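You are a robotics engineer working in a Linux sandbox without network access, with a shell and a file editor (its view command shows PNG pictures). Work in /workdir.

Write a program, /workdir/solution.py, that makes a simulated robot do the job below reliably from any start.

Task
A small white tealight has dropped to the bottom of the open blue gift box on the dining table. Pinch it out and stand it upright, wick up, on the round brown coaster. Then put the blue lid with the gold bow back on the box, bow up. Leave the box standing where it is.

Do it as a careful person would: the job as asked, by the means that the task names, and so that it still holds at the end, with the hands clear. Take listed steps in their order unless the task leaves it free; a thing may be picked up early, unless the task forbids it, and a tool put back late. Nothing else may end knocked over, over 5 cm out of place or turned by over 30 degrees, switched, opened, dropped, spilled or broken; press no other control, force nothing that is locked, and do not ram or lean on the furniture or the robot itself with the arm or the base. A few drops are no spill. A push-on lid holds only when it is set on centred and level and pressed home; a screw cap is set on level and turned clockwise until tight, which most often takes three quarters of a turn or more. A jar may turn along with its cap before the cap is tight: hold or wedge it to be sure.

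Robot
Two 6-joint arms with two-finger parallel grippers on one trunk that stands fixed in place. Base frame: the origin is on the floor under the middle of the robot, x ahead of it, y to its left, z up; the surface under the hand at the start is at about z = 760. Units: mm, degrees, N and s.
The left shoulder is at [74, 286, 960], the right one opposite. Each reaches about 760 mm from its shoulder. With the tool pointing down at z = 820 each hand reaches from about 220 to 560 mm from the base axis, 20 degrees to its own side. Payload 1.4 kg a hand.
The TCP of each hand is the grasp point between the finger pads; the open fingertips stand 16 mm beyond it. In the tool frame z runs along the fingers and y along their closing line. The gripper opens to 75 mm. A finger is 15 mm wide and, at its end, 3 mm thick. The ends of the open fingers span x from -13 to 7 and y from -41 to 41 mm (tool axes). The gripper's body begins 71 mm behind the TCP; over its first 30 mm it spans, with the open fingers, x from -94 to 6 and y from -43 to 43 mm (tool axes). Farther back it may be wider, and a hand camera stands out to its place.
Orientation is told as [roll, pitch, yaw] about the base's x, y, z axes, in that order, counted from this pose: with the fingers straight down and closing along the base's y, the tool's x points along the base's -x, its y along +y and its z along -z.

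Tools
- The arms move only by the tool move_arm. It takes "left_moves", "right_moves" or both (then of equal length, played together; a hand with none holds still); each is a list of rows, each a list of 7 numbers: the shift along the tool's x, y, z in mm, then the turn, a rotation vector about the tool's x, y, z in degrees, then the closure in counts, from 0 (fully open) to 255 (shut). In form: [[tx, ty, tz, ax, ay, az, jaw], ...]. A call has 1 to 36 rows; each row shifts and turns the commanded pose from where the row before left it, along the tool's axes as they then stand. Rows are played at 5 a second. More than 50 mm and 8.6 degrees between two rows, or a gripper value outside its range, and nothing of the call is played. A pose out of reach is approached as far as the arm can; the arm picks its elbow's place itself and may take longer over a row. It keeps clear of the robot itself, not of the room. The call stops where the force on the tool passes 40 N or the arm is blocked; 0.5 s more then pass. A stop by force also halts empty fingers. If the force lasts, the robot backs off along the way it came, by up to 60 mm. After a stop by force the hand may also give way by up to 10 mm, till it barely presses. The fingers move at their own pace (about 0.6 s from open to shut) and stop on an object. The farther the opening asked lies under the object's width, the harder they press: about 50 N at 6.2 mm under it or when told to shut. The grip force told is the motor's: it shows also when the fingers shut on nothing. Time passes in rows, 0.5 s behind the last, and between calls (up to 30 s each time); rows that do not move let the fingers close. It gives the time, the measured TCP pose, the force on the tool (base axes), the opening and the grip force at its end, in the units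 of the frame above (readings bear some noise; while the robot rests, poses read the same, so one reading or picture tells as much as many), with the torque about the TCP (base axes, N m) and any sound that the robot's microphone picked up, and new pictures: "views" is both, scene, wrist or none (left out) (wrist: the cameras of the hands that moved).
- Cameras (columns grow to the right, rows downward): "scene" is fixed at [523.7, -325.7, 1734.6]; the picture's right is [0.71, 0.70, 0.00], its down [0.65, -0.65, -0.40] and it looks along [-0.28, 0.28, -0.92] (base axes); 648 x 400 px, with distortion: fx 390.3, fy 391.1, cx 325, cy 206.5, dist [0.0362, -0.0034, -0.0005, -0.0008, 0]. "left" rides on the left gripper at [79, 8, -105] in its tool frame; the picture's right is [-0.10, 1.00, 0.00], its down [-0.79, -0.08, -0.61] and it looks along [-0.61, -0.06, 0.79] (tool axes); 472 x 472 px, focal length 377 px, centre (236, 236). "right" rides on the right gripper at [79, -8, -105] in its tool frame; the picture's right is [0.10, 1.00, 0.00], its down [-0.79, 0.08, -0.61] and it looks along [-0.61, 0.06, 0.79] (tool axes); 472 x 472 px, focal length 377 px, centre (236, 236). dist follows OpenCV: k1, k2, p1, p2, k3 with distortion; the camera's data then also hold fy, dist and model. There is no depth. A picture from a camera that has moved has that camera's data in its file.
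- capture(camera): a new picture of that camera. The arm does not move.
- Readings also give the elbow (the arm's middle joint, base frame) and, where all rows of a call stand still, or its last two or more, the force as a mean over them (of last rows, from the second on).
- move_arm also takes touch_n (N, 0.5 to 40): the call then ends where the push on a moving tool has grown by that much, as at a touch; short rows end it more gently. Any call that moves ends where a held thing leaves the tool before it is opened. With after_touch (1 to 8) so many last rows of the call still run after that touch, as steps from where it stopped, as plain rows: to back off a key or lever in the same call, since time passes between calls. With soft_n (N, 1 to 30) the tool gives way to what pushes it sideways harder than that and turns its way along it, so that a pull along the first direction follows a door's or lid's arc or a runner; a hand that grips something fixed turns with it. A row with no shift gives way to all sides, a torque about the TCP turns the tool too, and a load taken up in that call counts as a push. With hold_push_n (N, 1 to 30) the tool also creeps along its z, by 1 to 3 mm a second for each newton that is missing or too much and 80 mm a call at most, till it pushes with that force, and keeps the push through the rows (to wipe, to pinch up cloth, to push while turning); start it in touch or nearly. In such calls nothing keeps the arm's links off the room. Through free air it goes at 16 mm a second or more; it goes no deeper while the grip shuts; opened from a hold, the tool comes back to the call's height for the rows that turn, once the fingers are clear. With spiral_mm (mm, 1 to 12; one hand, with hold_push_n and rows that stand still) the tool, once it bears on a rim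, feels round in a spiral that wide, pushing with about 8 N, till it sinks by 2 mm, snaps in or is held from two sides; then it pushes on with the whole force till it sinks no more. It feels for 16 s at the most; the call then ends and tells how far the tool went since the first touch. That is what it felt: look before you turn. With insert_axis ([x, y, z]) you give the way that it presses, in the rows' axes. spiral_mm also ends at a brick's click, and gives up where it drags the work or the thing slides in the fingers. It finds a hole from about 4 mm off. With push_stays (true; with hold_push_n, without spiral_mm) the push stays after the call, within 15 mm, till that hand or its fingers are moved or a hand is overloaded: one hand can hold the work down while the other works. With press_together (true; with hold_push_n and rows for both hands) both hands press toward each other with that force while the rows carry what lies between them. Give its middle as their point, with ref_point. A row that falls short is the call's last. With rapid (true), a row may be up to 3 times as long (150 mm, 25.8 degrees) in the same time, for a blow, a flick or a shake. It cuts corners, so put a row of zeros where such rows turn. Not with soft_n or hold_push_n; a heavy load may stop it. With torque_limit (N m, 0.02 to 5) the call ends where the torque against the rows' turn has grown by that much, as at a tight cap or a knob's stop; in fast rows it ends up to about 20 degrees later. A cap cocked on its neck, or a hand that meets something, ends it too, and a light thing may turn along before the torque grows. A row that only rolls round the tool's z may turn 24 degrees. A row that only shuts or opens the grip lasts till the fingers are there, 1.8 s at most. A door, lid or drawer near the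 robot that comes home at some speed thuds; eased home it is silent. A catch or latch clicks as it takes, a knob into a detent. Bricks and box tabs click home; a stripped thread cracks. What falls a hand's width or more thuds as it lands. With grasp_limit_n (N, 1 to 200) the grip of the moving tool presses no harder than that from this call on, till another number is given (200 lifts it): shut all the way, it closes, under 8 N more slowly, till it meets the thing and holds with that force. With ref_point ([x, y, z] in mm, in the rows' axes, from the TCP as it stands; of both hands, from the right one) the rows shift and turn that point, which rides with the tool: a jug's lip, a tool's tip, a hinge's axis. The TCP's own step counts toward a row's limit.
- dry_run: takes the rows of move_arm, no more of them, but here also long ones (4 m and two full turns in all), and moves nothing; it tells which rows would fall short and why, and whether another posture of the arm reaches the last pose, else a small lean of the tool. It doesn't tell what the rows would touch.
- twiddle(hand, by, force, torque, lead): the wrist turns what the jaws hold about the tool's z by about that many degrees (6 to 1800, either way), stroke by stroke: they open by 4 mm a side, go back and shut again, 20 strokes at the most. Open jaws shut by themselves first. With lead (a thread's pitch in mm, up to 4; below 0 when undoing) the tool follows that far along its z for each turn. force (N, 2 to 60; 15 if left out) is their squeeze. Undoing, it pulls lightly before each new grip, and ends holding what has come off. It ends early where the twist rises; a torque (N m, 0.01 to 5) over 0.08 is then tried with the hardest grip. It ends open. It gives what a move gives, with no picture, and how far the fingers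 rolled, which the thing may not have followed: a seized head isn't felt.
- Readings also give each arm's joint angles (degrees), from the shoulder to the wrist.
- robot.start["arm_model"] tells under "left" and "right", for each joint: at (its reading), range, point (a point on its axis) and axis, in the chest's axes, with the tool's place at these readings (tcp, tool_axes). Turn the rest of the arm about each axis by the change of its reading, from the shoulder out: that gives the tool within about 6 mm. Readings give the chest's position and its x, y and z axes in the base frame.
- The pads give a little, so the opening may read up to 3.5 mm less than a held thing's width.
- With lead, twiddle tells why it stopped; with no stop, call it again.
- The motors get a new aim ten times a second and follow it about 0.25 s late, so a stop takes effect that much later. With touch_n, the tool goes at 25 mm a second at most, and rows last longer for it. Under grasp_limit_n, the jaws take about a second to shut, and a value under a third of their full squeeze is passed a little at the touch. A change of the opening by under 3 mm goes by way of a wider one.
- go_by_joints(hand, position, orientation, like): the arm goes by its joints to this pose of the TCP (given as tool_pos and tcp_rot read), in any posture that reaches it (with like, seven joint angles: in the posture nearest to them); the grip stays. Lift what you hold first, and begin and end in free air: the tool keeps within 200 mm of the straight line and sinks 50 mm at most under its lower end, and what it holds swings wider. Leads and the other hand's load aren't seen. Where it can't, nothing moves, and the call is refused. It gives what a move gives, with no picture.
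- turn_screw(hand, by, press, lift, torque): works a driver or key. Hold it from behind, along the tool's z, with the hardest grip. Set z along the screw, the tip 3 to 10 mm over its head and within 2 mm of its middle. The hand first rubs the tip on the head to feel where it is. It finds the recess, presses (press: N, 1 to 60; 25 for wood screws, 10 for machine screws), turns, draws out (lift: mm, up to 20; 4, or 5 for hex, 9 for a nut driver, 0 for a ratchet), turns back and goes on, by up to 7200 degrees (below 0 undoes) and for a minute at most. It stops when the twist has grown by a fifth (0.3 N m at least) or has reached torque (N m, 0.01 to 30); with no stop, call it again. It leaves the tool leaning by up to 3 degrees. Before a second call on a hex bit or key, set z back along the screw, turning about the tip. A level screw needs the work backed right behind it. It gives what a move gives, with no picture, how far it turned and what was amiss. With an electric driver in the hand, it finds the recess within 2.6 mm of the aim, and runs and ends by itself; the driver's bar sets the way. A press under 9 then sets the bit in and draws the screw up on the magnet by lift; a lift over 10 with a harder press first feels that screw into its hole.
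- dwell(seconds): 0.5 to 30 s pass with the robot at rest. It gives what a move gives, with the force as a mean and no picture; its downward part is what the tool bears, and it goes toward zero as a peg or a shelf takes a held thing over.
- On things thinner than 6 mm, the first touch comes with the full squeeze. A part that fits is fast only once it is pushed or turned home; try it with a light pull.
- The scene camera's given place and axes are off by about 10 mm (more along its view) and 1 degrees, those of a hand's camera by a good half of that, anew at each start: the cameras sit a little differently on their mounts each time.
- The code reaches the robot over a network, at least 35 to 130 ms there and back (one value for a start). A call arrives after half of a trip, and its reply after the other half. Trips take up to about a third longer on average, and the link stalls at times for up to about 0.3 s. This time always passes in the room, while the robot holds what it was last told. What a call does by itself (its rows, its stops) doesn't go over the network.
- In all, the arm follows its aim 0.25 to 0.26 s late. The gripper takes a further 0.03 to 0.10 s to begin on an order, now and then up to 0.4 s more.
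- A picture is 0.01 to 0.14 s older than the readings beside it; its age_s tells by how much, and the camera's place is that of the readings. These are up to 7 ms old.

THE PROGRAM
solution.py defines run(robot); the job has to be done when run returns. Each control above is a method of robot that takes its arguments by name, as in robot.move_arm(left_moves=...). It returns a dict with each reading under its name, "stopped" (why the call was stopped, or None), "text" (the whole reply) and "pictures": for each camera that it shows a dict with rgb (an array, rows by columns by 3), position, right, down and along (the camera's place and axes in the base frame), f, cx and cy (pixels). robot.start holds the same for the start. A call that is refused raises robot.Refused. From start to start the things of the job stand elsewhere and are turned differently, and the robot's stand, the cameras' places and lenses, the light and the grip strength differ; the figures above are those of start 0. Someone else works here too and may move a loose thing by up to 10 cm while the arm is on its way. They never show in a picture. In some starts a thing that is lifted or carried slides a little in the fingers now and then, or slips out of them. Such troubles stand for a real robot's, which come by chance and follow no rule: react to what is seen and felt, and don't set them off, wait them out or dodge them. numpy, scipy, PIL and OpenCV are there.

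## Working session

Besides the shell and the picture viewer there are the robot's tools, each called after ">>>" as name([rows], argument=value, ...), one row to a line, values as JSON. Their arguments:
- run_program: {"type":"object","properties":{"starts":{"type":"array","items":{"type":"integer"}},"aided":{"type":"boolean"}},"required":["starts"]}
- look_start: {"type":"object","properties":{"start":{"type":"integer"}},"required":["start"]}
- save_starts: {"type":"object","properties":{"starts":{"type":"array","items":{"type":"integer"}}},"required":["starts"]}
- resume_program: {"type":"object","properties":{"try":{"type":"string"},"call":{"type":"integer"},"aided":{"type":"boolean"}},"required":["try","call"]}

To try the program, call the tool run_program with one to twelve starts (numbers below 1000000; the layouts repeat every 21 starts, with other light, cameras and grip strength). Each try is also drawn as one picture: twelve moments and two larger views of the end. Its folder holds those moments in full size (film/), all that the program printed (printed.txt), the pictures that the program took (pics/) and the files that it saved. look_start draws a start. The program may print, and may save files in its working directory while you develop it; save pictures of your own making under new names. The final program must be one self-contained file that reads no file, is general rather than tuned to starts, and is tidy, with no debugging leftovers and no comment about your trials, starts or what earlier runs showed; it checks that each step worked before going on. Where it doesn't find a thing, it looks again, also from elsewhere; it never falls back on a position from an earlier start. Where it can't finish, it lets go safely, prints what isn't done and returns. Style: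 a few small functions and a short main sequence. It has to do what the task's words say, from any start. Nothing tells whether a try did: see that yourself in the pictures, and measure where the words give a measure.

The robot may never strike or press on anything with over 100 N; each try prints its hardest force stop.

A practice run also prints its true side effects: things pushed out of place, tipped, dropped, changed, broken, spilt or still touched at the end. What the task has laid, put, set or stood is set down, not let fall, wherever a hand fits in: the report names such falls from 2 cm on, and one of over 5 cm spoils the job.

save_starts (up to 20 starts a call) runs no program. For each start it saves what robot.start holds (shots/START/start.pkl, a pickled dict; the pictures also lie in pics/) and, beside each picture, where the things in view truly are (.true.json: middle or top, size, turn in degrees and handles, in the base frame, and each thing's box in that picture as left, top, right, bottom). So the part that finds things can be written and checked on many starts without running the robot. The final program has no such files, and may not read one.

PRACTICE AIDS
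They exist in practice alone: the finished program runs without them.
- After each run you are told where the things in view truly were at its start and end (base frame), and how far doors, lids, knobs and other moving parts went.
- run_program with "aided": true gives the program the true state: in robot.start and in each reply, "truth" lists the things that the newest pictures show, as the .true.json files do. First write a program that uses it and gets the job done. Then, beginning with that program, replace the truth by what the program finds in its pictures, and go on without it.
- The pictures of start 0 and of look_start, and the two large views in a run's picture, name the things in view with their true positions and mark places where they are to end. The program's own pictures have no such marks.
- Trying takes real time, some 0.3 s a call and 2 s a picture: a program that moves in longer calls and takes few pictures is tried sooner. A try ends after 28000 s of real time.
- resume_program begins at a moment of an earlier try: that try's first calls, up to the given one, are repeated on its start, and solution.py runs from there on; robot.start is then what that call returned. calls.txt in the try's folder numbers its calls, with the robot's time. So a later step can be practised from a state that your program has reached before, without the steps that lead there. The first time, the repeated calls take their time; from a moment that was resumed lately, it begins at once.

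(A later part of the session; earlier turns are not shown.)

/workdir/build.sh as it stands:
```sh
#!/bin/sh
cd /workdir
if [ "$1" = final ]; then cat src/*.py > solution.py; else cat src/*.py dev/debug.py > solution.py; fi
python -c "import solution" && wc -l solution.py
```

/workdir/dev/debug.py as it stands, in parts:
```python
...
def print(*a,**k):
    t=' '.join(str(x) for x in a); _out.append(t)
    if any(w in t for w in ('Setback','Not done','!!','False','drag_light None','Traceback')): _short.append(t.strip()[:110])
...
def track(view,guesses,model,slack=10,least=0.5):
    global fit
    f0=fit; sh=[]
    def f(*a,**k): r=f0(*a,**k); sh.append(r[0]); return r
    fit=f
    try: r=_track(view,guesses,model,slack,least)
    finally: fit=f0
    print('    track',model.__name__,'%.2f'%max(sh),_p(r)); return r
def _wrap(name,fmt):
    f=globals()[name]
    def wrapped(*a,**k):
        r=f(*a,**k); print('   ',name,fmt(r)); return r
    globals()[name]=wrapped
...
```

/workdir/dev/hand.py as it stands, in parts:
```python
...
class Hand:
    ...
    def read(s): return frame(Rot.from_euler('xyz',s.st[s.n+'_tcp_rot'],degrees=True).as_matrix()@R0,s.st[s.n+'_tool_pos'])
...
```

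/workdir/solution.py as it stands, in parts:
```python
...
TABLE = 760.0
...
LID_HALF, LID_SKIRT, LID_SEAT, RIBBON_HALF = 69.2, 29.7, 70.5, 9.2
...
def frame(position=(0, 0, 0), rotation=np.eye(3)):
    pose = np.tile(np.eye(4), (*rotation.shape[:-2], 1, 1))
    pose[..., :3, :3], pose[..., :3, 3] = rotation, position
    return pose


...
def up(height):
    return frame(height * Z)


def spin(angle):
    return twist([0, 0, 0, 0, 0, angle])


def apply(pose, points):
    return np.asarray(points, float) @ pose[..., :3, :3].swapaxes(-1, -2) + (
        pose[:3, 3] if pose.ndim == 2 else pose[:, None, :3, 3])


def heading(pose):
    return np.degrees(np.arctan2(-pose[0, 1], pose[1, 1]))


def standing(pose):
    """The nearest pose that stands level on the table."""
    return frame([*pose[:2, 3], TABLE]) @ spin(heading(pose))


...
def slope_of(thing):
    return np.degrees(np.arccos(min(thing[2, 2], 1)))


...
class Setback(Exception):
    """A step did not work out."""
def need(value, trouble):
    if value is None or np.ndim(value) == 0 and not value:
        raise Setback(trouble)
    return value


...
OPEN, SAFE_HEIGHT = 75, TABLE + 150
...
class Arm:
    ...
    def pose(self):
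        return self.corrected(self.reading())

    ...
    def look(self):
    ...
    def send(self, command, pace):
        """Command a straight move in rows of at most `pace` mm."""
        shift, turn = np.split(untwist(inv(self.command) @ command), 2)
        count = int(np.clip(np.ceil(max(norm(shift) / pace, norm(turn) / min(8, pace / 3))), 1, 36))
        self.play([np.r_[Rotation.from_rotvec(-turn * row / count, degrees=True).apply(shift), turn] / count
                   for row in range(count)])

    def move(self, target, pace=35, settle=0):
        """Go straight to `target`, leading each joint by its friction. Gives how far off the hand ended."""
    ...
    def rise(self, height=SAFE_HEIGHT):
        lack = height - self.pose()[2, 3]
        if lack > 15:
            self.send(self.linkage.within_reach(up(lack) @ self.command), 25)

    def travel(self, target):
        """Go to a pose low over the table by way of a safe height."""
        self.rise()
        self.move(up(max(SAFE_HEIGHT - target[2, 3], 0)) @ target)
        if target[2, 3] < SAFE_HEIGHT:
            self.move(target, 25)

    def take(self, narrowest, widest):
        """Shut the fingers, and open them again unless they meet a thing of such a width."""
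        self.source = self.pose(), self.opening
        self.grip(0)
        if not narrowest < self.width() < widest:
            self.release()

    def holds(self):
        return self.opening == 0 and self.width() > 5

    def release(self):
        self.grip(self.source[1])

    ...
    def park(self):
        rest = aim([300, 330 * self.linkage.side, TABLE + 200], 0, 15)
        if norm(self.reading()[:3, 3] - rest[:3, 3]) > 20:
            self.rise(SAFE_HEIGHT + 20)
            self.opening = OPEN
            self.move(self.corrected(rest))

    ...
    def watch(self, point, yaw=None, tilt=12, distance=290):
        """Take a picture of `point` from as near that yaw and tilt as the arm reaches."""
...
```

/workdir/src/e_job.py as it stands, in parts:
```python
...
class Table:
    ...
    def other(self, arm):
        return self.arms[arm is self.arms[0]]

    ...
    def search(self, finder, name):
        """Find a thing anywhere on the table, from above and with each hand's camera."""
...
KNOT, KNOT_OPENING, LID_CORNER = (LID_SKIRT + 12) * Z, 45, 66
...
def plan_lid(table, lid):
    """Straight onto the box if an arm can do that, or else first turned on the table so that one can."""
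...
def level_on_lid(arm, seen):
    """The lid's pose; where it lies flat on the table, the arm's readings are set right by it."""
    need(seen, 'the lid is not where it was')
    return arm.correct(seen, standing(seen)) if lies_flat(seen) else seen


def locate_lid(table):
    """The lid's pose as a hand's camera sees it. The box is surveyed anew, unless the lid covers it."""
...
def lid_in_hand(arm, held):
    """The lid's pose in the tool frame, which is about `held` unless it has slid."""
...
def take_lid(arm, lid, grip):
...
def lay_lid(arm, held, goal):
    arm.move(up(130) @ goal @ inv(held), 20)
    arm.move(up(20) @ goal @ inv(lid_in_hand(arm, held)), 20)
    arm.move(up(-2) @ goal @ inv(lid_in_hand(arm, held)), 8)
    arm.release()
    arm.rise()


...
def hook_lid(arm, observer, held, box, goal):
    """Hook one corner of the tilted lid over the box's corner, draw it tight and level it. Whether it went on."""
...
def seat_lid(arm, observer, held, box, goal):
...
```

```bash
cd /workdir; cat src/e_job.py; cat dev/debug.py dev/drop.py
```

```text
# ---------------------------------------------------------------- the table

WHOLE_TABLE = np.array([480, 0, TABLE]), (260, 600)


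class Table:
    """What is known of the table, in a frame that both arms share by looking at the box."""

    def __init__(self, robot):
        self.robot, self.arms = robot, (Arm(robot, 'left'), Arm(robot, 'right'))
        self.box, self.lid_place, self.scene_error = None, None, np.eye(4)

    def other(self, arm):
        return self.arms[arm is self.arms[0]]

    def clear(self):
        for arm in self.arms:
            arm.retreat()

    def overview(self):
        view = View(self.robot.capture(camera='scene')['pictures']['scene'])
        view.pose = self.scene_error @ view.pose
        return view

    def search(self, finder, name):
        """Find a thing anywhere on the table, from above and with each hand's camera."""
        self.clear()
        found = finder(self.overview(), *WHOLE_TABLE)
        for (ahead, tilt), across, arm in product(((300, 0), (480, 15)), (330, 100, 500), self.arms):
            if found is None:
                spot = np.array([ahead, across * arm.linkage.side, TABLE])
                found = finder(arm.watch(spot, tilt=tilt, distance=380), spot + 80 * X, 200)
                found = finder(self.overview(), *WHOLE_TABLE) if found is None else found
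                arm.park()
        return need(found, f'the {name} is not in sight')

    def survey(self):
        """Find the box, and set both arms' readings and the scene camera right by it."""
        rough = standing(self.search(find_box, 'box'))
        self.box, middle = None, rough[:3, 3]
        for arm in sorted(self.arms, key=lambda arm: norm(arm.linkage.base - middle)):
            seen = need(find_box(arm.watch(middle + 50 * Z), middle, 150), 'the box is not where it was')
            if self.box is None:
                self.box, middle = standing(seen), standing(seen)[:3, 3]
            arm.correct(seen @ spin(90 * round((heading(self.box) - heading(seen)) / 90)), self.box)
            arm.park()
        self.scene_error = frame(middle - rough[:3, 3]) @ self.scene_error

    def look_into_box(self, arm, yaw):
        """Renew the box's pose; give the tealight's pose in the box's frame, or None."""
        view = arm.watch(apply(self.box, 50 * Z), yaw, 10, 240)
        seen = need(track(view, [self.box], box_edges, least=0.4), 'the box is not where it was')
        self.box = arm.correct(seen, standing(seen))
        view.pose = inv(seen) @ view.pose
        return find_light_in(view, np.eye(4))


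# ---------------------------------------------------------------- the tealight

BOX_OPENING, TABLE_OPENING, DRAG_OPENING = 48, 64, 8
PINCH_YAWS = np.arange(-135, 136, 15)


def in_box(light, box):
    return abs(apply(inv(box), light[:3, 3])[:2]).max() < BOX_HALF


def opening_for(light, box):
    return BOX_OPENING if in_box(light, box) else TABLE_OPENING


def pinches(light, yaws, tilts, leans=(0,)):
    """Hand poses with the fingers on either side of the tealight, and their yaws, tilts and leans."""
    yaw, tilt, lean = np.array(list(product(yaws, tilts, leans))).T
    return aim(apply(light, 10 * Z), yaw, tilt, lean) @ frame((2, 0, -12)), yaw, tilt, lean


def plan_placing(arm, coaster, box, held_tilt):
    light = coaster @ up(COASTER_HEIGHT + 1)
    poses, yaw, tilt, _ = pinches(light, range(-120, 121, 10), held_tilt + np.arange(0, 31, 3))
    poses[:, 2, 3] += LIGHT_RADIUS * np.sin(np.radians(tilt - held_tilt))
    costs = (tilt - held_tilt) / 2 + abs(yaw - arm.bearing(coaster[:3, 3])) / 100
    return arm.choose(poses, costs, box, BOX_OPENING + 6, 12)


def plan_pinch(arm, light, box, yaws):
    """Near the box's middle, where dragging would gain nothing, the hand makes do with less room."""
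    poses, yaw, tilt, lean = pinches(light, yaws, np.arange(10, 46, 2.5), (-8, 0, 8))
    room = 3 + min(norm((light - box)[:2, 3]), 14) / 4
    return arm.choose(poses, abs(tilt - 25) / 10 + abs(lean) / 4 + abs(yaw) / 200, box, opening_for(light, box), room)


def plan_drag(arm, light, box, yaws):
    """A pose with the fingertips on the tealight's top, and the shift that draws it to the box's middle."""
    pull = (box - light)[:3, 3] * [0.85, 0.85, 0]
    need(in_box(light, box) and norm(pull) > 2, 'the tealight is out of reach')
    yaw, tilt, lean = np.array(list(product(yaws, range(-10, 46, 5), range(-20, 21, 5)))).T
    top = apply(light, LIGHT_HEIGHT * Z) + 4 * pull / norm(pull)
    poses = aim(top, yaw, tilt, lean) @ frame((-3, 0, -16))
    return arm.choose(poses, (abs(tilt - 15) + abs(lean)) / 10, box, DRAG_OPENING, 4, 0.7 * pull)[1], pull


def arm_for(table, light, coaster):
    """The arm that best reaches both the tealight and the coaster."""
    light = table.box @ up(BOX_FLOOR) if in_box(light, table.box) else light
    arm = max(table.arms, key=lambda arm: max(plan_placing(arm, coaster, table.box, 25)[0], -50) + max(
        plan_pinch(arm, light, table.box, heading(table.box) + PINCH_YAWS)[0], -100))
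    table.other(arm).park()
    return arm


def locate_light(table, coaster):
    """The tealight's pose: in the box, seen from several sides if need be, or else on the table or the coaster."""
    arm = arm_for(table, table.box, coaster)
    for yaw in (0, 55, -55):
        light = table.look_into_box(arm, heading(table.box) + yaw)
        if light is not None:
            return table.box @ light
    arm.park()
    view = table.overview()
    seen = track(view, [table.box], box_edges)
    light = None if seen is None else find_light_in(view, seen)
    if light is not None:
        return table.box @ inv(seen) @ light
    light = table.search(find_light, 'tealight')
    return up(COASTER_HEIGHT) @ light if norm((light - coaster)[:2, 3]) < COASTER_RADIUS else light


def look_at_light(table, arm, light, yaw):
    """The tealight's pose, seen with the hand turned as it will be for the work."""
    if in_box(light, table.box):
        light, closer = inv(table.box) @ light, table.look_into_box(arm, yaw)
        return table.box @ (light if closer is None else closer)
    for tilt in (10, -15):
        closer = find_light(arm.watch(light[:3, 3], yaw, tilt, 230), light[:3, 3], 60)
        if closer is not None:
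            return closer
    raise Setback('the tealight has gone')


def drag_light(arm, pose, pull):
    """Draw the tealight out of a corner with the fingertips on its top."""
    arm.opening = DRAG_OPENING
    arm.travel(up(25) @ need(pose, 'the tealight is out of reach'))
    arm.move(up(4) @ pose, 8)
    arm.send(frame(4 * pull / norm(pull) - 10 * Z) @ arm.command, 5)
    arm.send(frame(pull) @ arm.command, 5)
    arm.rise()


def pinch_light(arm, pose, opening):
    """Whether the tealight was where it had been seen and is now lifted."""
    arm.opening = opening
    arm.travel(up(95) @ pose)
    arm.move(up(22) @ pose, 20, settle=2)
    landed_on_it = arm.move(pose, 8)[2] > 8 and opening == BOX_OPENING
    if not landed_on_it:
        arm.take(33, 41)
    arm.rise()
    return arm.holds()


def fetch_light(table, coaster):
    """Gives the arm that has lifted the tealight."""
    for _ in range(6):
        light, yaws = locate_light(table, coaster), heading(table.box) + PINCH_YAWS
        arm = arm_for(table, light, coaster)
        pose = plan_pinch(arm, light, table.box, yaws)[1]
        pose = plan_drag(arm, light, table.box, yaws)[0] if pose is None else pose
        yaws = [heading(need(pose, 'the tealight is out of reach'))]
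        light = look_at_light(table, arm, light, yaws[0])
        pose = plan_pinch(arm, light, table.box, yaws)[1]
        if pose is None:
            drag_light(arm, *plan_drag(arm, light, table.box, yaws))
        elif pinch_light(arm, pose, opening_for(light, table.box)):
            return arm
    raise Setback('the tealight was not caught')


def place_light(arm, coaster, box):
    def plan():
        return need(plan_placing(arm, coaster, box, tilt_of(arm.source[0]))[1], 'the coaster is out of reach')

    view = arm.watch(coaster[:3, 3], heading(plan()), tilt_of(plan()))
    coaster = need(track_coaster(view, coaster), 'the coaster is not where it was')
    for _ in range(3):
        arm.travel(up(50) @ plan())
        view = arm.look()
        before, coaster = coaster, need(track_coaster(view, coaster), 'the coaster has gone')
        if norm(coaster - before) < 25:
            break
    coaster = measure_coaster(view, coaster)
    arm.move(up(15) @ plan(), 15, settle=1)
    need(arm.holds(), 'the tealight slipped out')
    arm.move(plan(), 6)
    arm.grip(BOX_OPENING + 6)
    arm.rise()
    return standing(coaster)


def light_stands(arm, coaster, yaw):
    view = arm.watch(coaster[:3, 3], arm.bearing(coaster[:3, 3]) + yaw, distance=230)
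    coaster = track_coaster(view, coaster)
    light = None if coaster is None else find_light(view, apply(coaster, COASTER_HEIGHT * Z), 30)
    return light is not None and norm((light - coaster)[:2, 3]) < 20 and shows_wick(view, light)


def stand_light(table):
    table.survey()
    coaster = table.search(find_coaster, 'coaster')
    arm = fetch_light(table, coaster)
    coaster = place_light(arm, coaster, table.box)
    need(any(light_stands(arm, coaster, yaw) for yaw in (0, 45, -45)), 'the tealight does not stand on the coaster')


# ---------------------------------------------------------------- the lid

KNOT, KNOT_OPENING, LID_CORNER = (LID_SKIRT + 12) * Z, 45, 66
KNOT_TILTS = np.tile(np.arange(20, 46, 5), 2)
KNOT_GRIPS = aim(KNOT, np.repeat([0, 180], 6), KNOT_TILTS) @ frame((3, 0, -9))


def grip_margins(arm, lid, box):
    """For each grip on the bow's knot, how well the arm reaches the lid there and a little above."""
    poses = lid @ KNOT_GRIPS
    margins = np.minimum(arm.margin(poses), arm.margin(up(60) @ poses))
    return np.where(clearance(poses, KNOT_OPENING, box) > 10, np.minimum(margins, 40), -100)


def plan_seating(table, lid):
    """The best (margin, arm, grip, lid's goal) for taking the lid straight onto the box."""
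    plans = []
    for arm, quarter in product(table.arms, (0, 90, 180, 270)):
        goal = table.box @ up(LID_SEAT) @ spin(quarter)
        margins = np.minimum(grip_margins(arm, lid, table.box), grip_margins(arm, goal, table.box))
        plans += [(margin - abs(tilt - 25) / 4, arm, grip, goal)
                  for margin, tilt, grip in zip(margins, KNOT_TILTS, KNOT_GRIPS)
                  if heading(goal @ grip) * arm.linkage.side < 25]
    return max(plans, key=lambda plan: plan[0])


def plan_lid(table, lid):
    """Straight onto the box if an arm can do that, or else first turned on the table so that one can."""
    plans = [plan_seating(table, lid)]
    if plans[0][0] < 5:
        away = (table.lid_place - table.box)[:3, 3] * [1, 1, 0]
        place = table.box[:3, 3] + away * max(1, 200 / norm(away))
        for arm, yaw in product(table.arms, range(0, 360, 15)):
            goal = frame(place) @ spin(yaw)
            margins = np.minimum(grip_margins(arm, lid, table.box), grip_margins(arm, goal, table.box))
            margins = margins - abs(KNOT_TILTS - 25) / 4 - abs((yaw - heading(lid) + 180) % 360 - 180) / 30
            score = min(margins.max(), plan_seating(table, goal)[0]) - 5
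            plans.append((score, arm, KNOT_GRIPS[margins.argmax()], goal))
    score, *plan = max(plans, key=lambda plan: plan[0])
    need(score > -20, 'the lid is out of reach')
    return plan


def lies_flat(lid):
    return slope_of(lid) < 8 and lid[2, 3] < TABLE + 25


def level_on_lid(arm, seen):
    """The lid's pose; where it lies flat on the table, the arm's readings are set right by it."""
    need(seen, 'the lid is not where it was')
    return arm.correct(seen, standing(seen)) if lies_flat(seen) else seen


def locate_lid(table):
    """The lid's pose as a hand's camera sees it. The box is surveyed anew, unless the lid covers it."""
    lid = table.search(find_lid, 'lid')
    if norm((lid - table.box)[:2, 3]) > 110:
        table.survey()
    lid = standing(lid) if lid[2, 3] < TABLE + 25 else lid
    arm = plan_seating(table, lid)[1]
    view = arm.watch(apply(lid, LID_SKIRT * Z))
    seen = track(view, [lid], lid_edges, 20, 0.85)
    lid = level_on_lid(arm, find_lid(view, lid[:3, 3], 150) if seen is None else seen)
    if lies_flat(lid) or table.lid_place is None:
        table.lid_place = lid
    return lid


def lid_in_hand(arm, held):
    """The lid's pose in the tool frame, which is about `held` unless it has slid."""
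    need(arm.holds(), 'the lid slipped out')
    guesses = [arm.pose() @ held @ frame(KNOT) @ twist([0, 0, 0, 0, swing, 0]) @ frame(-KNOT) for swing in (0, -12, 12)]
    now = inv(arm.pose()) @ need(track(arm.look(), guesses, lid_edges, 6), 'the lid hangs askew')
    need(norm(apply(now, KNOT) - apply(held, KNOT)) < 18, 'the lid hangs askew')
    return now


def take_lid(arm, lid, grip):
    view = arm.watch(apply(lid, LID_SKIRT * Z), heading(lid @ grip), 20, 240)
    lid = level_on_lid(arm, track(view, [lid], lid_edges, 20))
    arm.travel(lid @ up(35) @ grip)
    lid = level_on_lid(arm, track(arm.look(), [lid], lid_edges))
    arm.opening = KNOT_OPENING
    arm.move(lid @ grip, 12, settle=2)
    lid = need(track(arm.look(), [lid], lid_edges), 'the lid is not where it was')
    if norm((lid @ grip - arm.pose())[:3, 3]) > 3:
        arm.move(lid @ grip, 6, settle=2)
    held = inv(arm.pose()) @ lid
    arm.take(10, 21)
    need(arm.holds(), 'the fingers missed the bow')
    arm.send(up(30) @ arm.command, 10)
    arm.rise(max(SAFE_HEIGHT + 30, lid[2, 3] + 110))
    return lid_in_hand(arm, held)


def lay_lid(arm, held, goal):
    arm.move(up(130) @ goal @ inv(held), 20)
    arm.move(up(20) @ goal @ inv(lid_in_hand(arm, held)), 20)
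    arm.move(up(-2) @ goal @ inv(lid_in_hand(arm, held)), 8)
    arm.release()
    arm.rise()


def lid_on_box(observer, box, guesses):
    """The lid's pose in the box's frame, as the other hand's camera sees both."""
    view = observer.look()
    seen = need(track(view, [box], covered_box_edges), 'the box is not where it was')
    observer.correct(seen, box)
    view.pose = inv(seen) @ view.pose
    return need(track(view, guesses, lid_edges, least=0.35), 'the lid is not in sight')


def hook_lid(arm, observer, held, box, goal):
    """Hook one corner of the tilted lid over the box's corner, draw it tight and level it. Whether it went on."""
    corner = np.sign(apply(inv(box), arm.linkage.base)) * [1, 1, 0]
    quarter = spin(heading(inv(box) @ goal))

    def hand(slope, outward, depth):
        hinge = corner * (LID_CORNER + outward) + (BOX_HEIGHT - depth) * Z
        lid = twist(np.r_[hinge, slope * np.cross(Z, corner) / norm(corner)]) @ frame(-LID_CORNER * corner)
        return box @ lid @ quarter @ inv(held)

    def measure():
        lid = lid_on_box(observer, box, [inv(box) @ arm.pose() @ held])
        arm.correct(arm.pose() @ held, box @ lid)
        hinge = apply(lid @ inv(quarter), LID_CORNER * corner)
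        return (hinge * corner - LID_CORNER) * abs(corner), BOX_HEIGHT - hinge[2], BOX_HEIGHT - lid[2, 3]

    measure()
    arm.move(hand(9, 6, -12), 15)
    measure()
    arm.move(hand(9, 6, 9), 8, settle=1)
    if measure()[1] < 4:
        return False
    for _ in range(3):
        arm.move(hand(9, -3, 10), 5)
        if measure()[0].max() < 0.5:
            break
    arm.move(hand(0, -4, 14), 5)
    return measure()[2] > 6


def seat_lid(arm, observer, held, box, goal):
    hover = up(60) @ goal
    arm.move(hover @ inv(held), 20)
    side = observer.linkage.side
    observer.watch(apply(box, 36 * Z), side * min(-55, side * heading(goal @ inv(held)) - 55), 43, 370)
    for _ in range(4):
        held = lid_in_hand(arm, held)
        if hook_lid(arm, observer, held, box, goal):
            break
        arm.move(hover @ inv(held), 10)
    else:
        raise Setback('the lid does not go on')
    arm.move(up(-4) @ goal @ inv(held), 5, settle=1)
    arm.move(up(2) @ arm.pose(), 5)
    arm.release()
    arm.rise(SAFE_HEIGHT + 50)
    lid = lid_on_box(observer, box, [inv(box) @ up(height) @ goal for height in (0, 13, 26)])
    need(lid[2, 3] < LID_SEAT + 4 and slope_of(lid) < 3, 'the lid sits askew')


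def shut_box(table):
    for _ in range(3):
        lid = locate_lid(table)
        arm, grip, goal = plan_lid(table, lid)
        table.other(arm).park()
        held = take_lid(arm, lid, grip)
        if goal[2, 3] > TABLE + LID_SEAT / 2:
            return seat_lid(arm, table.other(arm), held, table.box, goal)
        lay_lid(arm, held, goal)
    raise Setback('the lid is out of reach')


# ---------------------------------------------------------------- the job

def attempt(table, step):
    """Try a step till it has worked; after each setback, put back what is held and look afresh."""
    for _ in range(6):
        try:
            table.clear()
            step(table)
            return True
        except (Setback, table.robot.Refused) as trouble:
            print('Setback:', trouble)
    return False


def run(robot):
    table = Table(robot)
    if not attempt(table, stand_light):
        print('Not done: the tealight is not on the coaster, and the lid is not on the box.')
    elif not attempt(table, shut_box):
        print('Not done: the lid is not on the box.')
    attempt(table, Table.clear)


# ================= development wrapper
import pickle, sys, time, traceback
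np.set_printoptions(precision=1, suppress=True, linewidth=220)
LOG=[]; _T0=time.time(); _out=[]; _print=print; _short=[]
def print(*a,**k):
    t=' '.join(str(x) for x in a); _out.append(t)
    if any(w in t for w in ('Setback','Not done','!!','False','drag_light None','Traceback')): _short.append(t.strip()[:110])
def _who(n=2):
    f=sys._getframe(n); out=[]
    while f and len(out)<3:
        if f.f_code.co_name not in ('wrapped','<genexpr>','<lambda>'): out.append(f.f_code.co_name)
        f=f.f_back
    return '<'.join(out)
def _p(T): return None if T is None else '%s y%.1f s%.1f'%(T[:3,3],heading(T),slope_of(T))
def _truth(rep,names=('tealight','box lid','gift box','coaster')):
    return ' | '.join('%s %s y%s t%s'%(x['name'][-5:],x['centre'],x['yaw'],x['tilt']) for x in rep.get('truth') or [] if x['name'] in names and 'centre' in x)
_move=Arm.move
def _m(self,target,*a,**k):
    who=_who()
    try: return _move(self,target,*a,**k)
    finally: print('  move',self.name[0],who,'t=%.0f'%self.reply['clock'],target[:3,3],'y%.0f t%.0f'%(heading(target),tilt_of(target)),'m%.0f'%self.margin(target),'miss',(self.pose()-target)[:3,3],'w',self.width())
Arm.move=_m
_play=Arm.play
def _pl(self,steps):
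    try: _play(self,steps)
    finally:
        r=self.reply
        if r['stopped'] or 'out of reach' in r['text']: print('  !!',self.name,r['stopped'],[l for l in r['text'].split('\n') if 'reach' in l or 'clear' in l])
Arm.play=_pl
_grip=Arm.grip
def _g(self,o): _grip(self,o); print('  grip',self.name[0],o,'->',self.width())
Arm.grip=_g
_look=Arm.look
def _l(self):
    v=_look(self); v.n=len(LOG); LOG.append(dict(hand=self.name,who=_who(),pose=v.pose.copy(),rgb=np.nan_to_num(v.rgb).astype(np.uint8),mask=np.isnan(v.rgb[...,0]),focal=v.focal,centre=v.centre,tool=self.pose(),width=self.width()))
    print('  look',v.n,self.name[0],_who(),'mount %.2f'%self.mount_share,_truth(self.robot.last)); return v
Arm.look=_l
_correct=Arm.correct
def _c(self,seen,true):
    r=_correct(self,seen,true); print('    correct',self.name[0],untwist(inv(true)@seen),'=>',self.shift_error,Rotation.from_matrix(self.turn_error).as_rotvec(degrees=True)); return r
Arm.correct=_c
_track=track
def track(view,guesses,model,slack=10,least=0.5):
    global fit
    f0=fit; sh=[]
    def f(*a,**k): r=f0(*a,**k); sh.append(r[0]); return r
    fit=f
    try: r=_track(view,guesses,model,slack,least)
    finally: fit=f0
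    print('    track',model.__name__,'%.2f'%max(sh),_p(r)); return r
def _wrap(name,fmt):
    f=globals()[name]
    def wrapped(*a,**k):
        r=f(*a,**k); print('   ',name,fmt(r)); return r
    globals()[name]=wrapped
_wrap('find_coaster',_p); _wrap('measure_coaster',_p); _wrap('find_light',_p); _wrap('shows_wick',str); _wrap('lid_in_hand',lambda r:(r[:3,3],Rotation.from_matrix(r[:3,:3]).as_euler('xyz',degrees=True))); _wrap('hook_lid',str); _wrap('pinch_light',str); _wrap('drag_light',str)
_wrap('plan_lid',lambda r:(r[0].name,round(tilt_of(r[1])),_p(r[2])))
class _Spy:
    def __init__(s,r): s.r=r; s.start=r.start; s.Refused=r.Refused; s.last={}
    def __getattr__(s,n):
        def f(**k): s.last=getattr(s.r,n)(**k); return s.last
        return f
_run=run
def run(robot):
    try: _run(_Spy(robot))
    except Exception: print(traceback.format_exc()); raise
    finally: pickle.dump(LOG,open('log.pkl','wb')); open('dbg.txt','w').write('\n'.join(_out)+'\n'); _print('; '.join(_short)[:900])

# ---- development only: loosen the fingers once, to practise the recovery
_play3=Arm.play; _dropped=[]
def _pl3(self,steps):
    f=sys._getframe(1); names=[]
    while f: names.append(f.f_code.co_name); f=f.f_back
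    rng=np.random.default_rng(int(abs(self.robot.start['left_tool_pos'][0]*1000+self.robot.start['right_tool_pos'][1]*7777)))
    where,nth=DROPS[rng.integers(len(DROPS))]; frac=rng.uniform(0.25,1)
    if where in names and len(steps)>1 and self.holds() and len(_dropped)<=nth:
        _dropped.append(1)
        if len(_dropped)==nth+1:
            k=max(1,int(round(frac*len(steps)))); jaw=int(255*(1-(self.width()+9)/75))
            rows=[[*map(float,s),255] for s in steps[:k]]+[[0]*6+[jaw]]*4+[[0]*6+[255]]*3
            self.reply=self.robot.move_arm(**{self.name+'_moves':rows[-36:]})
            for s in steps[:k]: self.command=self.command@twist(s)
            if self.reply['stopped']: self.command=self.reading()
            r=self.robot.capture(camera='scene')
            print('  !! DROP',where,nth,k,len(steps),_truth(r,('tealight',) if 'light' in where else ('box lid',)))
            raise Setback('dropped')
    _play3(self,steps)
Arm.play=_pl3
```

```bash
cd /workdir; ls runs | tail -20; grep -n -A70 "DROP" runs/022_start18/dbg.txt | cut -c1-200 | head -120
```

```text
018_start6
018_start7
019_start0
020_start0
021_start10
021_start11
021_start12
021_start13
021_start14
021_start15
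021_start7
021_start9
022_start10
022_start12
022_start14
022_start15
022_start16
022_start17
022_start18
022_start7
124:  !! DROP hook_lid 0 1 3 x lid [515.0, -37.0, 869.0] y0.0 t11
125-  move l hook_lid<seat_lid<shut_box t=113 [510.7 -13.4 927.6] y7 t51 m88 miss [11.2 -9.9 -6.4] w 0.0
126-Setback: dropped
127-  move l park<retreat<clear t=116 [311.2 348.  953.8] y1 t14 m60 miss [1.4 3.3 4.6] w 74.9
128-  move r park<retreat<clear t=118 [ 313.2 -323.1  954.9] y0 t11 m60 miss [ 0.1 -0.4 -0.1] w 74.9
129-    track lid_edges 0.86 [529.3 -28.  839.8] y-0.5 s10.0
130-  move r watch<locate_lid<shut_box t=123 [ 459.   -66.  1019.8] y30 t20 m36 miss [-0.8  3.9  1.2] w 74.9
131-  look 23 r watch<locate_lid<shut_box mount 1.00 light [567.0, -194.0, 774.0] y-81.0 t0 | x lid [515.0, -37.0, 869.0] y0.0 t11 | t box [520.0, -37.0, 808.0] y-90.0 t0 | aster [566.0, -193.0, 763.0
132-    track lid_edges 0.89 [529.1 -14.3 844.5] y2.0 s9.7
133-    plan_lid ('right', 30, '[529.2 -24.1 830.5] y1.8 s0.0')
134-  move r watch<take_lid<shut_box t=124 [480.9 -16.6 986.3] y2 t20 m12 miss [-1.2  0.9  1.4] w 74.9
135-  look 24 r watch<take_lid<shut_box mount 1.00 light [567.0, -194.0, 774.0] y-81.0 t0 | x lid [515.0, -37.0, 869.0] y0.0 t11 | t box [520.0, -37.0, 808.0] y-90.0 t0 | aster [566.0, -193.0, 763.0] 
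136-    track lid_edges 1.00 [528.8 -13.8 845. ] y1.9 s9.2
137-  move r travel<take_lid<shut_box t=126 [508.6 -16.3 925.8] y2 t39 m94 miss [-0.7  1.9 -3.4] w 74.9
138-  look 25 r take_lid<shut_box<attempt mount 1.00 light [567.0, -194.0, 774.0] y-81.0 t0 | x lid [515.0, -37.0, 869.0] y0.0 t11 | t box [520.0, -37.0, 808.0] y-90.0 t0 | aster [566.0, -193.0, 763.0
139-    track lid_edges 0.88 [531.1 -16.3 846.1] y1.4 s9.7
140-  move r take_lid<shut_box<attempt t=129 [516.  -17.6 892.2] y1 t40 m104 miss [ 0.3 -0.8 -0.7] w 45.0
141-  look 26 r take_lid<shut_box<attempt mount 1.00 light [567.0, -194.0, 774.0] y-81.0 t0 | x lid [515.0, -37.0, 869.0] y0.0 t11 | t box [520.0, -37.0, 808.0] y-90.0 t0 | aster [566.0, -193.0, 763.0
142-    track lid_edges 0.75 [533.  -19.2 844.9] y1.2 s9.7
143-  grip r 0 -> 16.2
144-  look 27 r lid_in_hand<take_lid<shut_box mount 1.00 light [567.0, -194.0, 774.0] y-81.0 t0 | x lid [511.0, -38.0, 933.0] y-5.0 t9 | t box [515.0, -39.0, 869.0] y-95.0 t2 | aster [566.0, -193.0, 7
145-    track lid_edges 0.82 [528.3 -23.5 909.1] y-4.5 s7.8
146-    lid_in_hand (array([16.9, -0.8, 45.1]), array([ 175.7,  -29.8, -173.2]))
147-  move r seat_lid<shut_box<attempt t=135 [521.3 -25.1 938. ] y8 t30 m54 miss [-1.7 -1.4 -3. ] w 16.2
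148-  move l watch<seat_lid<shut_box t=137 [414.4 139.8 941.5] y-55 t43 m113 miss [-0.1  0.6  1.2] w 74.9
149-  look 28 l watch<seat_lid<shut_box mount 1.00 light [567.0, -194.0, 774.0] y-81.0 t0 | x lid [513.0, -41.0, 912.0] y0.0 t2 | t box [507.0, -42.0, 848.0] y-90.0 t11 | aster [566.0, -193.0, 763.0] 
150-  look 29 r lid_in_hand<seat_lid<shut_box mount 1.00 light [567.0, -194.0, 774.0] y-81.0 t0 | x lid [513.0, -41.0, 911.0] y0.0 t2 | t box [507.0, -42.0, 848.0] y-90.0 t11 | aster [566.0, -193.0, 7
151-    track lid_edges 0.80 [526.9 -26.1 887.2] y1.9 s1.0
152-    lid_in_hand (array([17. , -0.9, 45.2]), array([ 175.7,  -29.9, -173.2]))
153-  look 30 l lid_on_box<measure<hook_lid mount 1.00 light [567.0, -194.0, 774.0] y-81.0 t0 | x lid [513.0, -41.0, 912.0] y0.0 t2 | t box [507.0, -42.0, 848.0] y-90.0 t11 | aster [566.0, -193.0, 763
154-    track covered_box_edges 0.95 [515.4 -20.3 792.1] y1.8 s10.9
155-    correct l [-13.7   4.2  32.1   1.7  10.7   0.2] => [-24.   19.5 -76.6] [-0.7 -9.6  1.3]
156-    track lid_edges 0.24 None
157-Setback: the lid is not in sight
158-  move l park<retreat<clear t=141 [304.7 347.7 885.9] y1 t25 m54 miss [-2.1 -1.7 -1.1] w 74.9
159-  grip r 0 -> 16.2
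160-  move r retreat<clear<attempt t=143 [516.3 -18.4 891.5] y1 t40 m105 miss [-1.2  0.6 -0.5] w 16.2
161-  grip r 45 -> 45.4
162-  move r park<retreat<clear t=148 [ 313.2 -323.1  954.9] y0 t11 m60 miss [ 2.2 -0.5  1. ] w 74.9
163-    track lid_edges 0.91 [527.5 -29.7 840.8] y-5.5 s12.9
164-  move r watch<locate_lid<shut_box t=153 [ 467.1  -67.  1025.5] y30 t16 m12 miss [-3.9 -0.1 -0.4] w 74.9
165-  look 31 r watch<locate_lid<shut_box mount 1.00 light [567.0, -194.0, 774.0] y-81.0 t0 | x lid [515.0, -36.0, 869.0] y-5.0 t10 | t box [519.0, -37.0, 808.0] y-95.0 t0 | aster [566.0, -193.0, 763.
166-    track lid_edges 0.79 None
167-    track lid_edges 0.79 [527.4 -13.4 844.7] y-3.1 s8.2
168-    plan_lid ('right', 30, '[529.2 -24.1 830.5] y1.8 s0.0')
169-  move r watch<take_lid<shut_box t=156 [472.2 -10.9 983.4] y-3 t24 m27 miss [0.3 0.9 3.4] w 74.9
170-  look 32 r watch<take_lid<shut_box mount 1.00 light [567.0, -194.0, 774.0] y-81.0 t0 | x lid [515.0, -36.0, 869.0] y-5.0 t10 | t box [519.0, -37.0, 808.0] y-95.0 t0 | aster [566.0, -193.0, 763.0]
171-    track lid_edges 1.00 [527.1 -13.6 842.9] y-3.6 s7.6
172-  move r travel<take_lid<shut_box t=158 [509.1 -13.8 924.2] y-4 t38 m80 miss [ 0.6  1.7 -4.6] w 74.9
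173-  look 33 r take_lid<shut_box<attempt mount 1.00 light [567.0, -194.0, 774.0] y-81.0 t0 | x lid [515.0, -36.0, 869.0] y-5.0 t10 | t box [519.0, -37.0, 808.0] y-95.0 t0 | aster [566.0, -193.0, 763.
174-    track lid_edges 0.88 [531.2 -19.4 844.6] y-4.2 s8.1
175-  move r take_lid<shut_box<attempt t=159 [517.4 -19.1 891.1] y-4 t38 m92 miss [ 0.9 -0.2 -0.3] w 45.0
176-  look 34 r take_lid<shut_box<attempt mount 1.00 light [567.0, -194.0, 774.0] y-81.0 t0 | x lid [515.0, -36.0, 869.0] y-5.0 t10 | t box [519.0, -37.0, 808.0] y-95.0 t0 | aster [566.0, -193.0, 763.
177-    track lid_edges 0.73 [531.9 -20.2 843.4] y-4.1 s8.1
178-  grip r 0 -> 16.6
179-  look 35 r lid_in_hand<take_lid<shut_box mount 1.00 light [567.0, -194.0, 774.0] y-81.0 t0 | x lid [511.0, -40.0, 934.0] y-9.0 t8 | t box [512.0, -42.0, 873.0] y-99.0 t3 | aster [566.0, -193.0, 7
180-    track lid_edges 0.80 [525.7 -23.9 909.7] y-8.1 s6.4
181-    lid_in_hand (array([17.5, -0.6, 43.3]), array([ 176.9,  -30. , -175.1]))
182-  move r seat_lid<shut_box<attempt t=165 [522.7 -24.8 936.7] y6 t30 m52 miss [-0.9  0.3 -2.6] w 16.2
183-  move l watch<seat_lid<shut_box t=168 [414.4 139.8 941.5] y-55 t43 m72 miss [ 2.2  0.8 -1.6] w 74.9
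184-  look 36 l watch<seat_lid<shut_box mount 1.00 light [567.0, -194.0, 774.0] y-81.0 t0 | x lid [515.0, -40.0, 912.0] y0.0 t2 | t box [509.0, -41.0, 852.0] y-90.0 t9 | aster [566.0, -193.0, 763.0] y
185-  look 37 r lid_in_hand<seat_lid<shut_box mount 1.00 light [567.0, -194.0, 774.0] y-81.0 t0 | x lid [515.0, -40.0, 912.0] y0.0 t2 | t box [510.0, -41.0, 851.0] y-90.0 t9 | aster [566.0, -193.0, 76
186-    track lid_edges 0.78 [528.4 -24.4 887.6] y1.6 s0.8
187-    lid_in_hand (array([17.2, -0.9, 43.7]), array([ 176.7,  -30.2, -175. ]))
188-  look 38 l lid_on_box<measure<hook_lid mount 1.00 light [567.0, -194.0, 774.0] y-81.0 t0 | x lid [515.0, -40.0, 912.0] y0.0 t2 | t box [510.0, -41.0, 851.0] y-90.0 t9 | aster [566.0, -193.0, 763.
189-    track covered_box_edges 0.95 [546.  -25.5 757. ] y1.2 s2.4
190-    correct l [16.8 -1.9 -3.  -1.3 -2.  -0.5] => [-30.8  11.8 -62.5] [ 0.6 -7.6  1.7]
191-    track lid_edges 0.14 None
192-Setback: the lid is not in sight
193-  move l park<retreat<clear t=171 [291.9 344.  899. ] y2 t23 m41 miss [2.4 2.  2.3] w 74.9
194-  grip r 0 -> 16.2
```

```bash
cd /workdir; tail -5 solution.py; grep -n "DROPS=" solution.py; cat dev/summ.py; cat runs/022_start18/calls.txt | head -5; wc -l runs/022_start18/calls.txt
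```

```text
            r=self.robot.capture(camera='scene')
            print('  !! DROP',where,nth,k,len(steps),_truth(r,('tealight',) if 'light' in where else ('box lid',)))
            raise Setback('dropped')
    _play3(self,steps)
Arm.play=_pl3
1077:DROPS=[('seat_lid',0),('seat_lid',0),('hook_lid',0),('hook_lid',1),('take_lid',0),('take_lid',1)]
import sys,glob,re,numpy as np
np.set_printoptions(precision=0,suppress=True,linewidth=200)
for d in sorted(glob.glob(f'runs/{sys.argv[1]}*'),key=lambda d:(d[5:8],int(d.split('start')[-1]))):
    L=open(d+'/dbg.txt').read().split('\n')
    held=[re.findall(r'-?\d+\.?\d*',l) for l in L if 'lid_in_hand (' in l]
    held=' '.join('(%.0f %.0f p%.0f)'%(float(h[0]),float(h[2]),abs(float(h[4]))) for h in held)
    tl=[re.search(r'light \[.*?, .*?, (.*?)\] y\S+ t(\d+)',l) for l in L if l.startswith('  look') and 'place_light<stand_light<' in l]
    tl=[m.groups() for m in tl if m]
    grips=[l.split()[-1] for l in L if l.startswith('  grip') and ' 0 ->' in l]
    n=sum('measure<hook_lid' in l for l in L)
    mz=[l.split('miss')[1].split(']')[0].split()[-1] for l in L if l.startswith('  move') and 'place_light<stand_light<' in l]
    print(d[5:],'grips',*grips,'|',held,'| hooks',n,'|',tl,mz)
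1 1.9 s move_arm
2 3.7 s move_arm
3 3.8 s capture
4 6.5 s move_arm
5 6.5 s capture
176 runs/022_start18/calls.txt
```

```bash
cd /workdir; python - <<'E'
import glob,re,numpy as np
np.set_printoptions(precision=1,suppress=True,linewidth=200)
R=[]
for d in sorted(glob.glob('runs/01[0-5]_*')):
    try: L=open(d+'/dbg.txt').read().split('\n')
    except Exception as e: continue
    for l in L:
        m=re.search(r'track covered_box_edges (\S+) \[(.*?)\] y(\S+) s(\S+)',l)
        if m: R.append([float(m[1]),float(m[2].split()[2])-760,float(m[4])])
R=np.array(R); print(len(R)); print(np.percentile(R,[0,1,5,50,95,99,100],axis=0))
E
grep -l "sits askew" runs/01[0-5]_*/dbg.txt; grep -h "Setback" runs/01[0-5]_*/dbg.txt | sort | uniq -c
```

```text
240
[[ 0.7 -3.7  0. ]
 [ 0.8 -3.   0. ]
 [ 0.8 -1.9  0. ]
 [ 0.9  0.   0.1]
 [ 0.9  0.2  0.7]
 [ 0.9  3.2  1.4]
 [ 0.9  5.3  3.2]]
      1 Setback: the coaster has gone
      2 Setback: the right arm stopped: stopped in row 5 (right hand): the held thing left the tool; the commanded pose is now the measured one
```

```bash
cd /workdir; cp -r src old/src_022; python - <<'E'
p='src/e_job.py'; s=open(p).read()
a=s.index("def take_lid("); b=s.index("def lay_lid(")
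s=s[:a]+'''def take_lid(arm, lid, grip):
    """Grip the bow's knot. Gives the lid's pose in the tool frame."""
    view = arm.watch(apply(lid, LID_SKIRT * Z), heading(lid @ grip), 20, 240)
    lid = level_on_lid(arm, track(view, [lid], lid_edges, 20))
    arm.travel(lid @ up(35) @ grip)
    lid = level_on_lid(arm, track(arm.look(), [lid], lid_edges))
    arm.opening = KNOT_OPENING
    arm.move(lid @ grip, 12, settle=2)
    lid = need(track(arm.look(), [lid], lid_edges), 'the lid is not where it was')
    if norm((lid @ grip - arm.pose())[:3, 3]) > 3:
        arm.move(lid @ grip, 6, settle=2)
    held = inv(arm.pose()) @ lid
    arm.take(10, 21)
    need(arm.holds(), 'the fingers missed the bow')
    return held


def lift_lid(arm, held):
    height = max(SAFE_HEIGHT + 30, (arm.pose() @ held)[2, 3] + 110)
    arm.send(up(30) @ arm.command, 10)
    arm.rise(height)
    return lid_in_hand(arm, held)


def push_lid(arm, held, box):
    """Whether the lid lay cocked on the box, where lifting could take the box along, and is now pushed home."""
    lid = arm.pose() @ held
    askew = (heading(lid) - heading(box) + 45) % 90 - 45
    if norm((lid - box @ up(LID_SEAT))[:3, 3]) > 28 or abs(askew) > 8:
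        return False
    arm.move(standing(lid) @ up(LID_SEAT - 10) @ inv(held), 5)
    return (arm.pose() @ lid_in_hand(arm, held))[2, 3] < TABLE + LID_SEAT + 5


'''+s[b:]
s=s.replace('''def lid_on_box(observer, box, guesses):
    """The lid's pose in the box's frame, as the other hand's camera sees both."""
    view = observer.look()
    seen = need(track(view, [box], covered_box_edges), 'the box is not where it was')
''','''def watch_from_side(observer, box, arm):
    side = observer.linkage.side
    observer.watch(apply(box, 36 * Z), side * min(-55, side * heading(arm.pose()) - 55), 43, 370)


def lid_on_box(observer, box, guesses):
    """The lid's pose in the box's frame, as the other hand's camera sees both."""
    view = observer.look()
    seen = need(track(view, [box], covered_box_edges), 'the box is not where it was')
    need(slope_of(seen) < 7 and abs(seen[2, 3] - TABLE) < 20, 'the box does not stand on the table')
''')
a=s.index("def seat_lid("); b=s.index("# ---------------------------------------------------------------- the job")
s=s[:a]+'''def seat_lid(arm, observer, held, box, goal):
    """Set the lid on the box and press it down. Gives its pose in the tool frame."""
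    hover = up(60) @ goal
    arm.move(hover @ inv(held), 20)
    watch_from_side(observer, box, arm)
    for _ in range(4):
        held = lid_in_hand(arm, held)
        if hook_lid(arm, observer, held, box, goal):
            arm.move(up(-4) @ goal @ inv(held), 5, settle=1)
            return held
        arm.move(hover @ inv(held), 10)
    raise Setback('the lid does not go on')


def leave_lid(arm, observer, held, box):
    """Let go of the lid, and check that it sits level and home."""
    seated = up(LID_SEAT) @ spin(90 * round(heading(inv(box) @ arm.pose() @ held) / 90))
    arm.move(up(2) @ arm.pose(), 5)
    arm.release()
    arm.rise(SAFE_HEIGHT + 50)
    lid = lid_on_box(observer, box, [up(height) @ seated for height in (0, 13, 26)])
    need(lid[2, 3] < LID_SEAT + 4 and slope_of(lid) < 3, 'the lid sits askew')


def shut_box(table):
    for _ in range(3):
        lid = locate_lid(table)
        arm, grip, goal = plan_lid(table, lid)
        observer = table.other(arm)
        observer.park()
        held = take_lid(arm, lid, grip)
        if push_lid(arm, held, table.box):
            watch_from_side(observer, table.box, arm)
        elif goal[2, 3] > TABLE + LID_SEAT / 2:
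            held = seat_lid(arm, observer, lift_lid(arm, held), table.box, goal)
        else:
            lay_lid(arm, lift_lid(arm, held), goal)
            continue
        return leave_lid(arm, observer, held, table.box)
    raise Setback('the lid is out of reach')


'''+s[b:]
open(p,'w').write(s)
p='dev/debug.py'; s=open(p).read()
s=s.replace("_wrap('hook_lid',str);","_wrap('hook_lid',str); _wrap('push_lid',lambda r:'YES !!' if r else 'no');")
open(p,'w').write(s)
E
./build.sh; (echo "DROPS=[('seat_lid',0),('seat_lid',0),('hook_lid',0),('hook_lid',1),('lift_lid',0),('lift_lid',1)]"; cat dev/drop.py) >> solution.py; python -c "import solution"
```

```text
1108 solution.py
```

>>> run_program(starts=[18,64,65,66,67,68], aided=true)

```text
start 18: the program ran to its end; ended at 154 s after 127 calls; force stops 0; side effects: none; picture: runs/023_start18/film.png
truly, at the start (base frame, mm): tealight middle [520.0, -37.0, 772.0], turned -90.0 degrees; coaster top [566.0, -193.0, 766.0], turned 3.0 degrees; box lid middle [393.0, 230.0, 786.0], turned 49.0 degrees; gift box middle [520.0, -37.0, 808.0], turned -90.0 degrees; napkin ring middle [370.0, -157.0, 774.0], turned -90.0 degrees; coaster middle [566.0, -193.0, 763.0], turned 3.0 degrees
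truly, at the end (base frame, mm): tealight middle [569.0, -197.0, 774.0], turned -168.0 degrees; coaster top [566.0, -193.0, 766.0], turned 4.0 degrees; box lid middle [521.0, -35.0, 857.0], turned 0.0 degrees; gift box middle [522.0, -35.0, 808.0], turned -90.0 degrees; napkin ring middle [370.0, -157.0, 774.0], turned -90.0 degrees; coaster middle [566.0, -193.0, 763.0], turned 4.0 degrees
pinch_light False; drag_light None; !! DROP hook_lid 0 1 2 x lid [503.0, -50.0, 879.0] y-1.0 t18; Setback: dropped

start 64: the program ran to its end; ended at 267 s after 198 calls; force stops 0; side effects: none; picture: runs/023_start64/film.png
truly, at the start (base frame, mm): tealight middle [520.0, -162.0, 772.0], turned -90.0 degrees; coaster top [570.0, -339.0, 766.0], turned 52.0 degrees; box lid middle [517.0, 78.0, 786.0], turned 38.0 degrees; gift box middle [520.0, -162.0, 808.0], turned -90.0 degrees; napkin ring middle [370.0, -282.0, 774.0], turned -90.0 degrees; coaster middle [570.0, -339.0, 763.0], turned 52.0 degrees
truly, at the end (base frame, mm): tealight middle [576.0, -337.0, 774.0], turned -106.0 degrees; coaster top [571.0, -339.0, 766.0], turned 52.0 degrees; box lid middle [524.0, -158.0, 857.0], turned 0.0 degrees; gift box middle [524.0, -158.0, 808.0], turned -90.0 degrees; napkin ring middle [370.0, -282.0, 774.0], turned -90.0 degrees; coaster middle [571.0, -339.0, 763.0], turned 52.0 degrees
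pinch_light False; drag_light None; drag_light None; drag_light None; drag_light None; drag_light None; Setback: the tealight was not caught; drag_light None; drag_light None; !! DROP seat_lid 0 4 13 x lid [509.0, 1.0, 786.0] y22.0 t0; Setback: dropped

start 65: the program ran to its end; ended at 147 s after 120 calls; force stops 0; side effects: none; picture: runs/023_start65/film.png
truly, at the start (base frame, mm): tealight middle [520.0, 162.0, 772.0], turned -90.0 degrees; coaster top [498.0, 6.0, 766.0], turned -14.0 degrees; box lid middle [452.0, 375.0, 786.0], turned -178.0 degrees; gift box middle [520.0, 162.0, 808.0], turned -90.0 degrees; napkin ring middle [370.0, 42.0, 774.0], turned -90.0 degrees; coaster middle [498.0, 6.0, 763.0], turned -14.0 degrees
truly, at the end (base frame, mm): tealight middle [498.0, 1.0, 774.0], turned -131.0 degrees; coaster top [498.0, 6.0, 766.0], turned -14.0 degrees; box lid middle [522.0, 157.0, 857.0], turned 180.0 degrees; gift box middle [522.0, 158.0, 808.0], turned -90.0 degrees; napkin ring middle [370.0, 42.0, 774.0], turned -90.0 degrees; coaster middle [498.0, 6.0, 763.0], turned -14.0 degrees; jar lid middle [692.0, 450.0, 816.0], turned -10.0 degrees
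!! DROP hook_lid 1 3 4 x lid [504.0, 168.0, 880.0] y-180.0 t16; Setback: dropped

start 66: the program ran to its end; ended at 199 s after 156 calls; force stops 0; side effects: none; picture: runs/023_start66/film.png
truly, at the start (base frame, mm): tealight middle [520.0, -110.0, 772.0], turned -90.0 degrees; coaster top [589.0, -412.0, 766.0], turned -94.0 degrees; box lid middle [454.0, 143.0, 786.0], turned -23.0 degrees; gift box middle [520.0, -110.0, 808.0], turned -90.0 degrees; napkin ring middle [370.0, -230.0, 774.0], turned -90.0 degrees; coaster middle [589.0, -412.0, 763.0], turned -94.0 degrees
truly, at the end (base frame, mm): tealight middle [592.0, -410.0, 774.0], turned -104.0 degrees; coaster top [589.0, -412.0, 766.0], turned -94.0 degrees; box lid middle [527.0, -103.0, 857.0], turned 1.0 degrees; gift box middle [527.0, -103.0, 808.0], turned -89.0 degrees; napkin ring middle [370.0, -230.0, 774.0], turned -90.0 degrees; coaster middle [589.0, -412.0, 763.0], turned -94.0 degrees; jar lid middle [692.0, 450.0, 816.0], turned -10.0 degrees
!! DROP lift_lid 1 4 5 x lid [442.0, 146.0, 786.0] y-25.0 t0; Setback: dropped; Setback: the lid slipped out

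start 67: the program ran to its end; ended at 131 s after 105 calls; force stops 0; side effects: none; picture: runs/023_start67/film.png
truly, at the start (base frame, mm): tealight middle [520.0, -247.0, 772.0], turned -90.0 degrees; coaster top [571.0, -443.0, 766.0], turned -71.0 degrees; box lid middle [388.0, -48.0, 786.0], turned 89.0 degrees; gift box middle [520.0, -247.0, 808.0], turned -90.0 degrees; napkin ring middle [370.0, -367.0, 774.0], turned -90.0 degrees; coaster middle [571.0, -443.0, 763.0], turned -71.0 degrees
truly, at the end (base frame, mm): tealight middle [573.0, -448.0, 774.0], turned -108.0 degrees; coaster top [571.0, -443.0, 766.0], turned -70.0 degrees; box lid middle [515.0, -245.0, 857.0], turned 2.0 degrees; gift box middle [516.0, -245.0, 808.0], turned -88.0 degrees; napkin ring middle [370.0, -367.0, 774.0], turned -90.0 degrees; coaster middle [571.0, -443.0, 763.0], turned -70.0 degrees
!! DROP hook_lid 0 2 3 x lid [507.0, -261.0, 880.0] y-2.0 t18; Setback: dropped

start 68: the program ran to its end; ended at 151 s after 125 calls; force stops 0; side effects: none; picture: runs/023_start68/film.png
truly, at the start (base frame, mm): tealight middle [417.0, 0.0, 772.0], turned -90.0 degrees; coaster top [332.0, -233.0, 766.0], turned -38.0 degrees; box lid middle [345.0, 329.0, 786.0], turned -116.0 degrees; gift box middle [417.0, 0.0, 808.0], turned -90.0 degrees; napkin ring middle [267.0, -120.0, 774.0], turned -90.0 degrees; coaster middle [332.0, -233.0, 763.0], turned -38.0 degrees
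truly, at the end (base frame, mm): tealight middle [335.0, -232.0, 774.0], turned -82.0 degrees; coaster top [332.0, -233.0, 766.0], turned -38.0 degrees; box lid middle [423.0, -4.0, 857.0], turned 180.0 degrees; gift box middle [423.0, -5.0, 808.0], turned -90.0 degrees; coaster middle [332.0, -233.0, 763.0], turned -38.0 degrees; napkin ring middle [267.0, -120.0, 774.0], turned -90.0 degrees; jar lid middle [642.0, 450.0, 816.0], turned -10.0 degrees; small snowy fir tree middle [735.0, 324.0, 950.0], turned -115.0 degrees
!! DROP lift_lid 1 3 5 x lid [341.0, 325.0, 786.0] y-118.0 t0; Setback: dropped; !! left stopped in row 5 (left hand): the held thing left the tool; the commanded pose is now the measured one; Setback: the left arm stopped: stopped in row 5 (left hand): the held thing left the tool; the commanded pose
```

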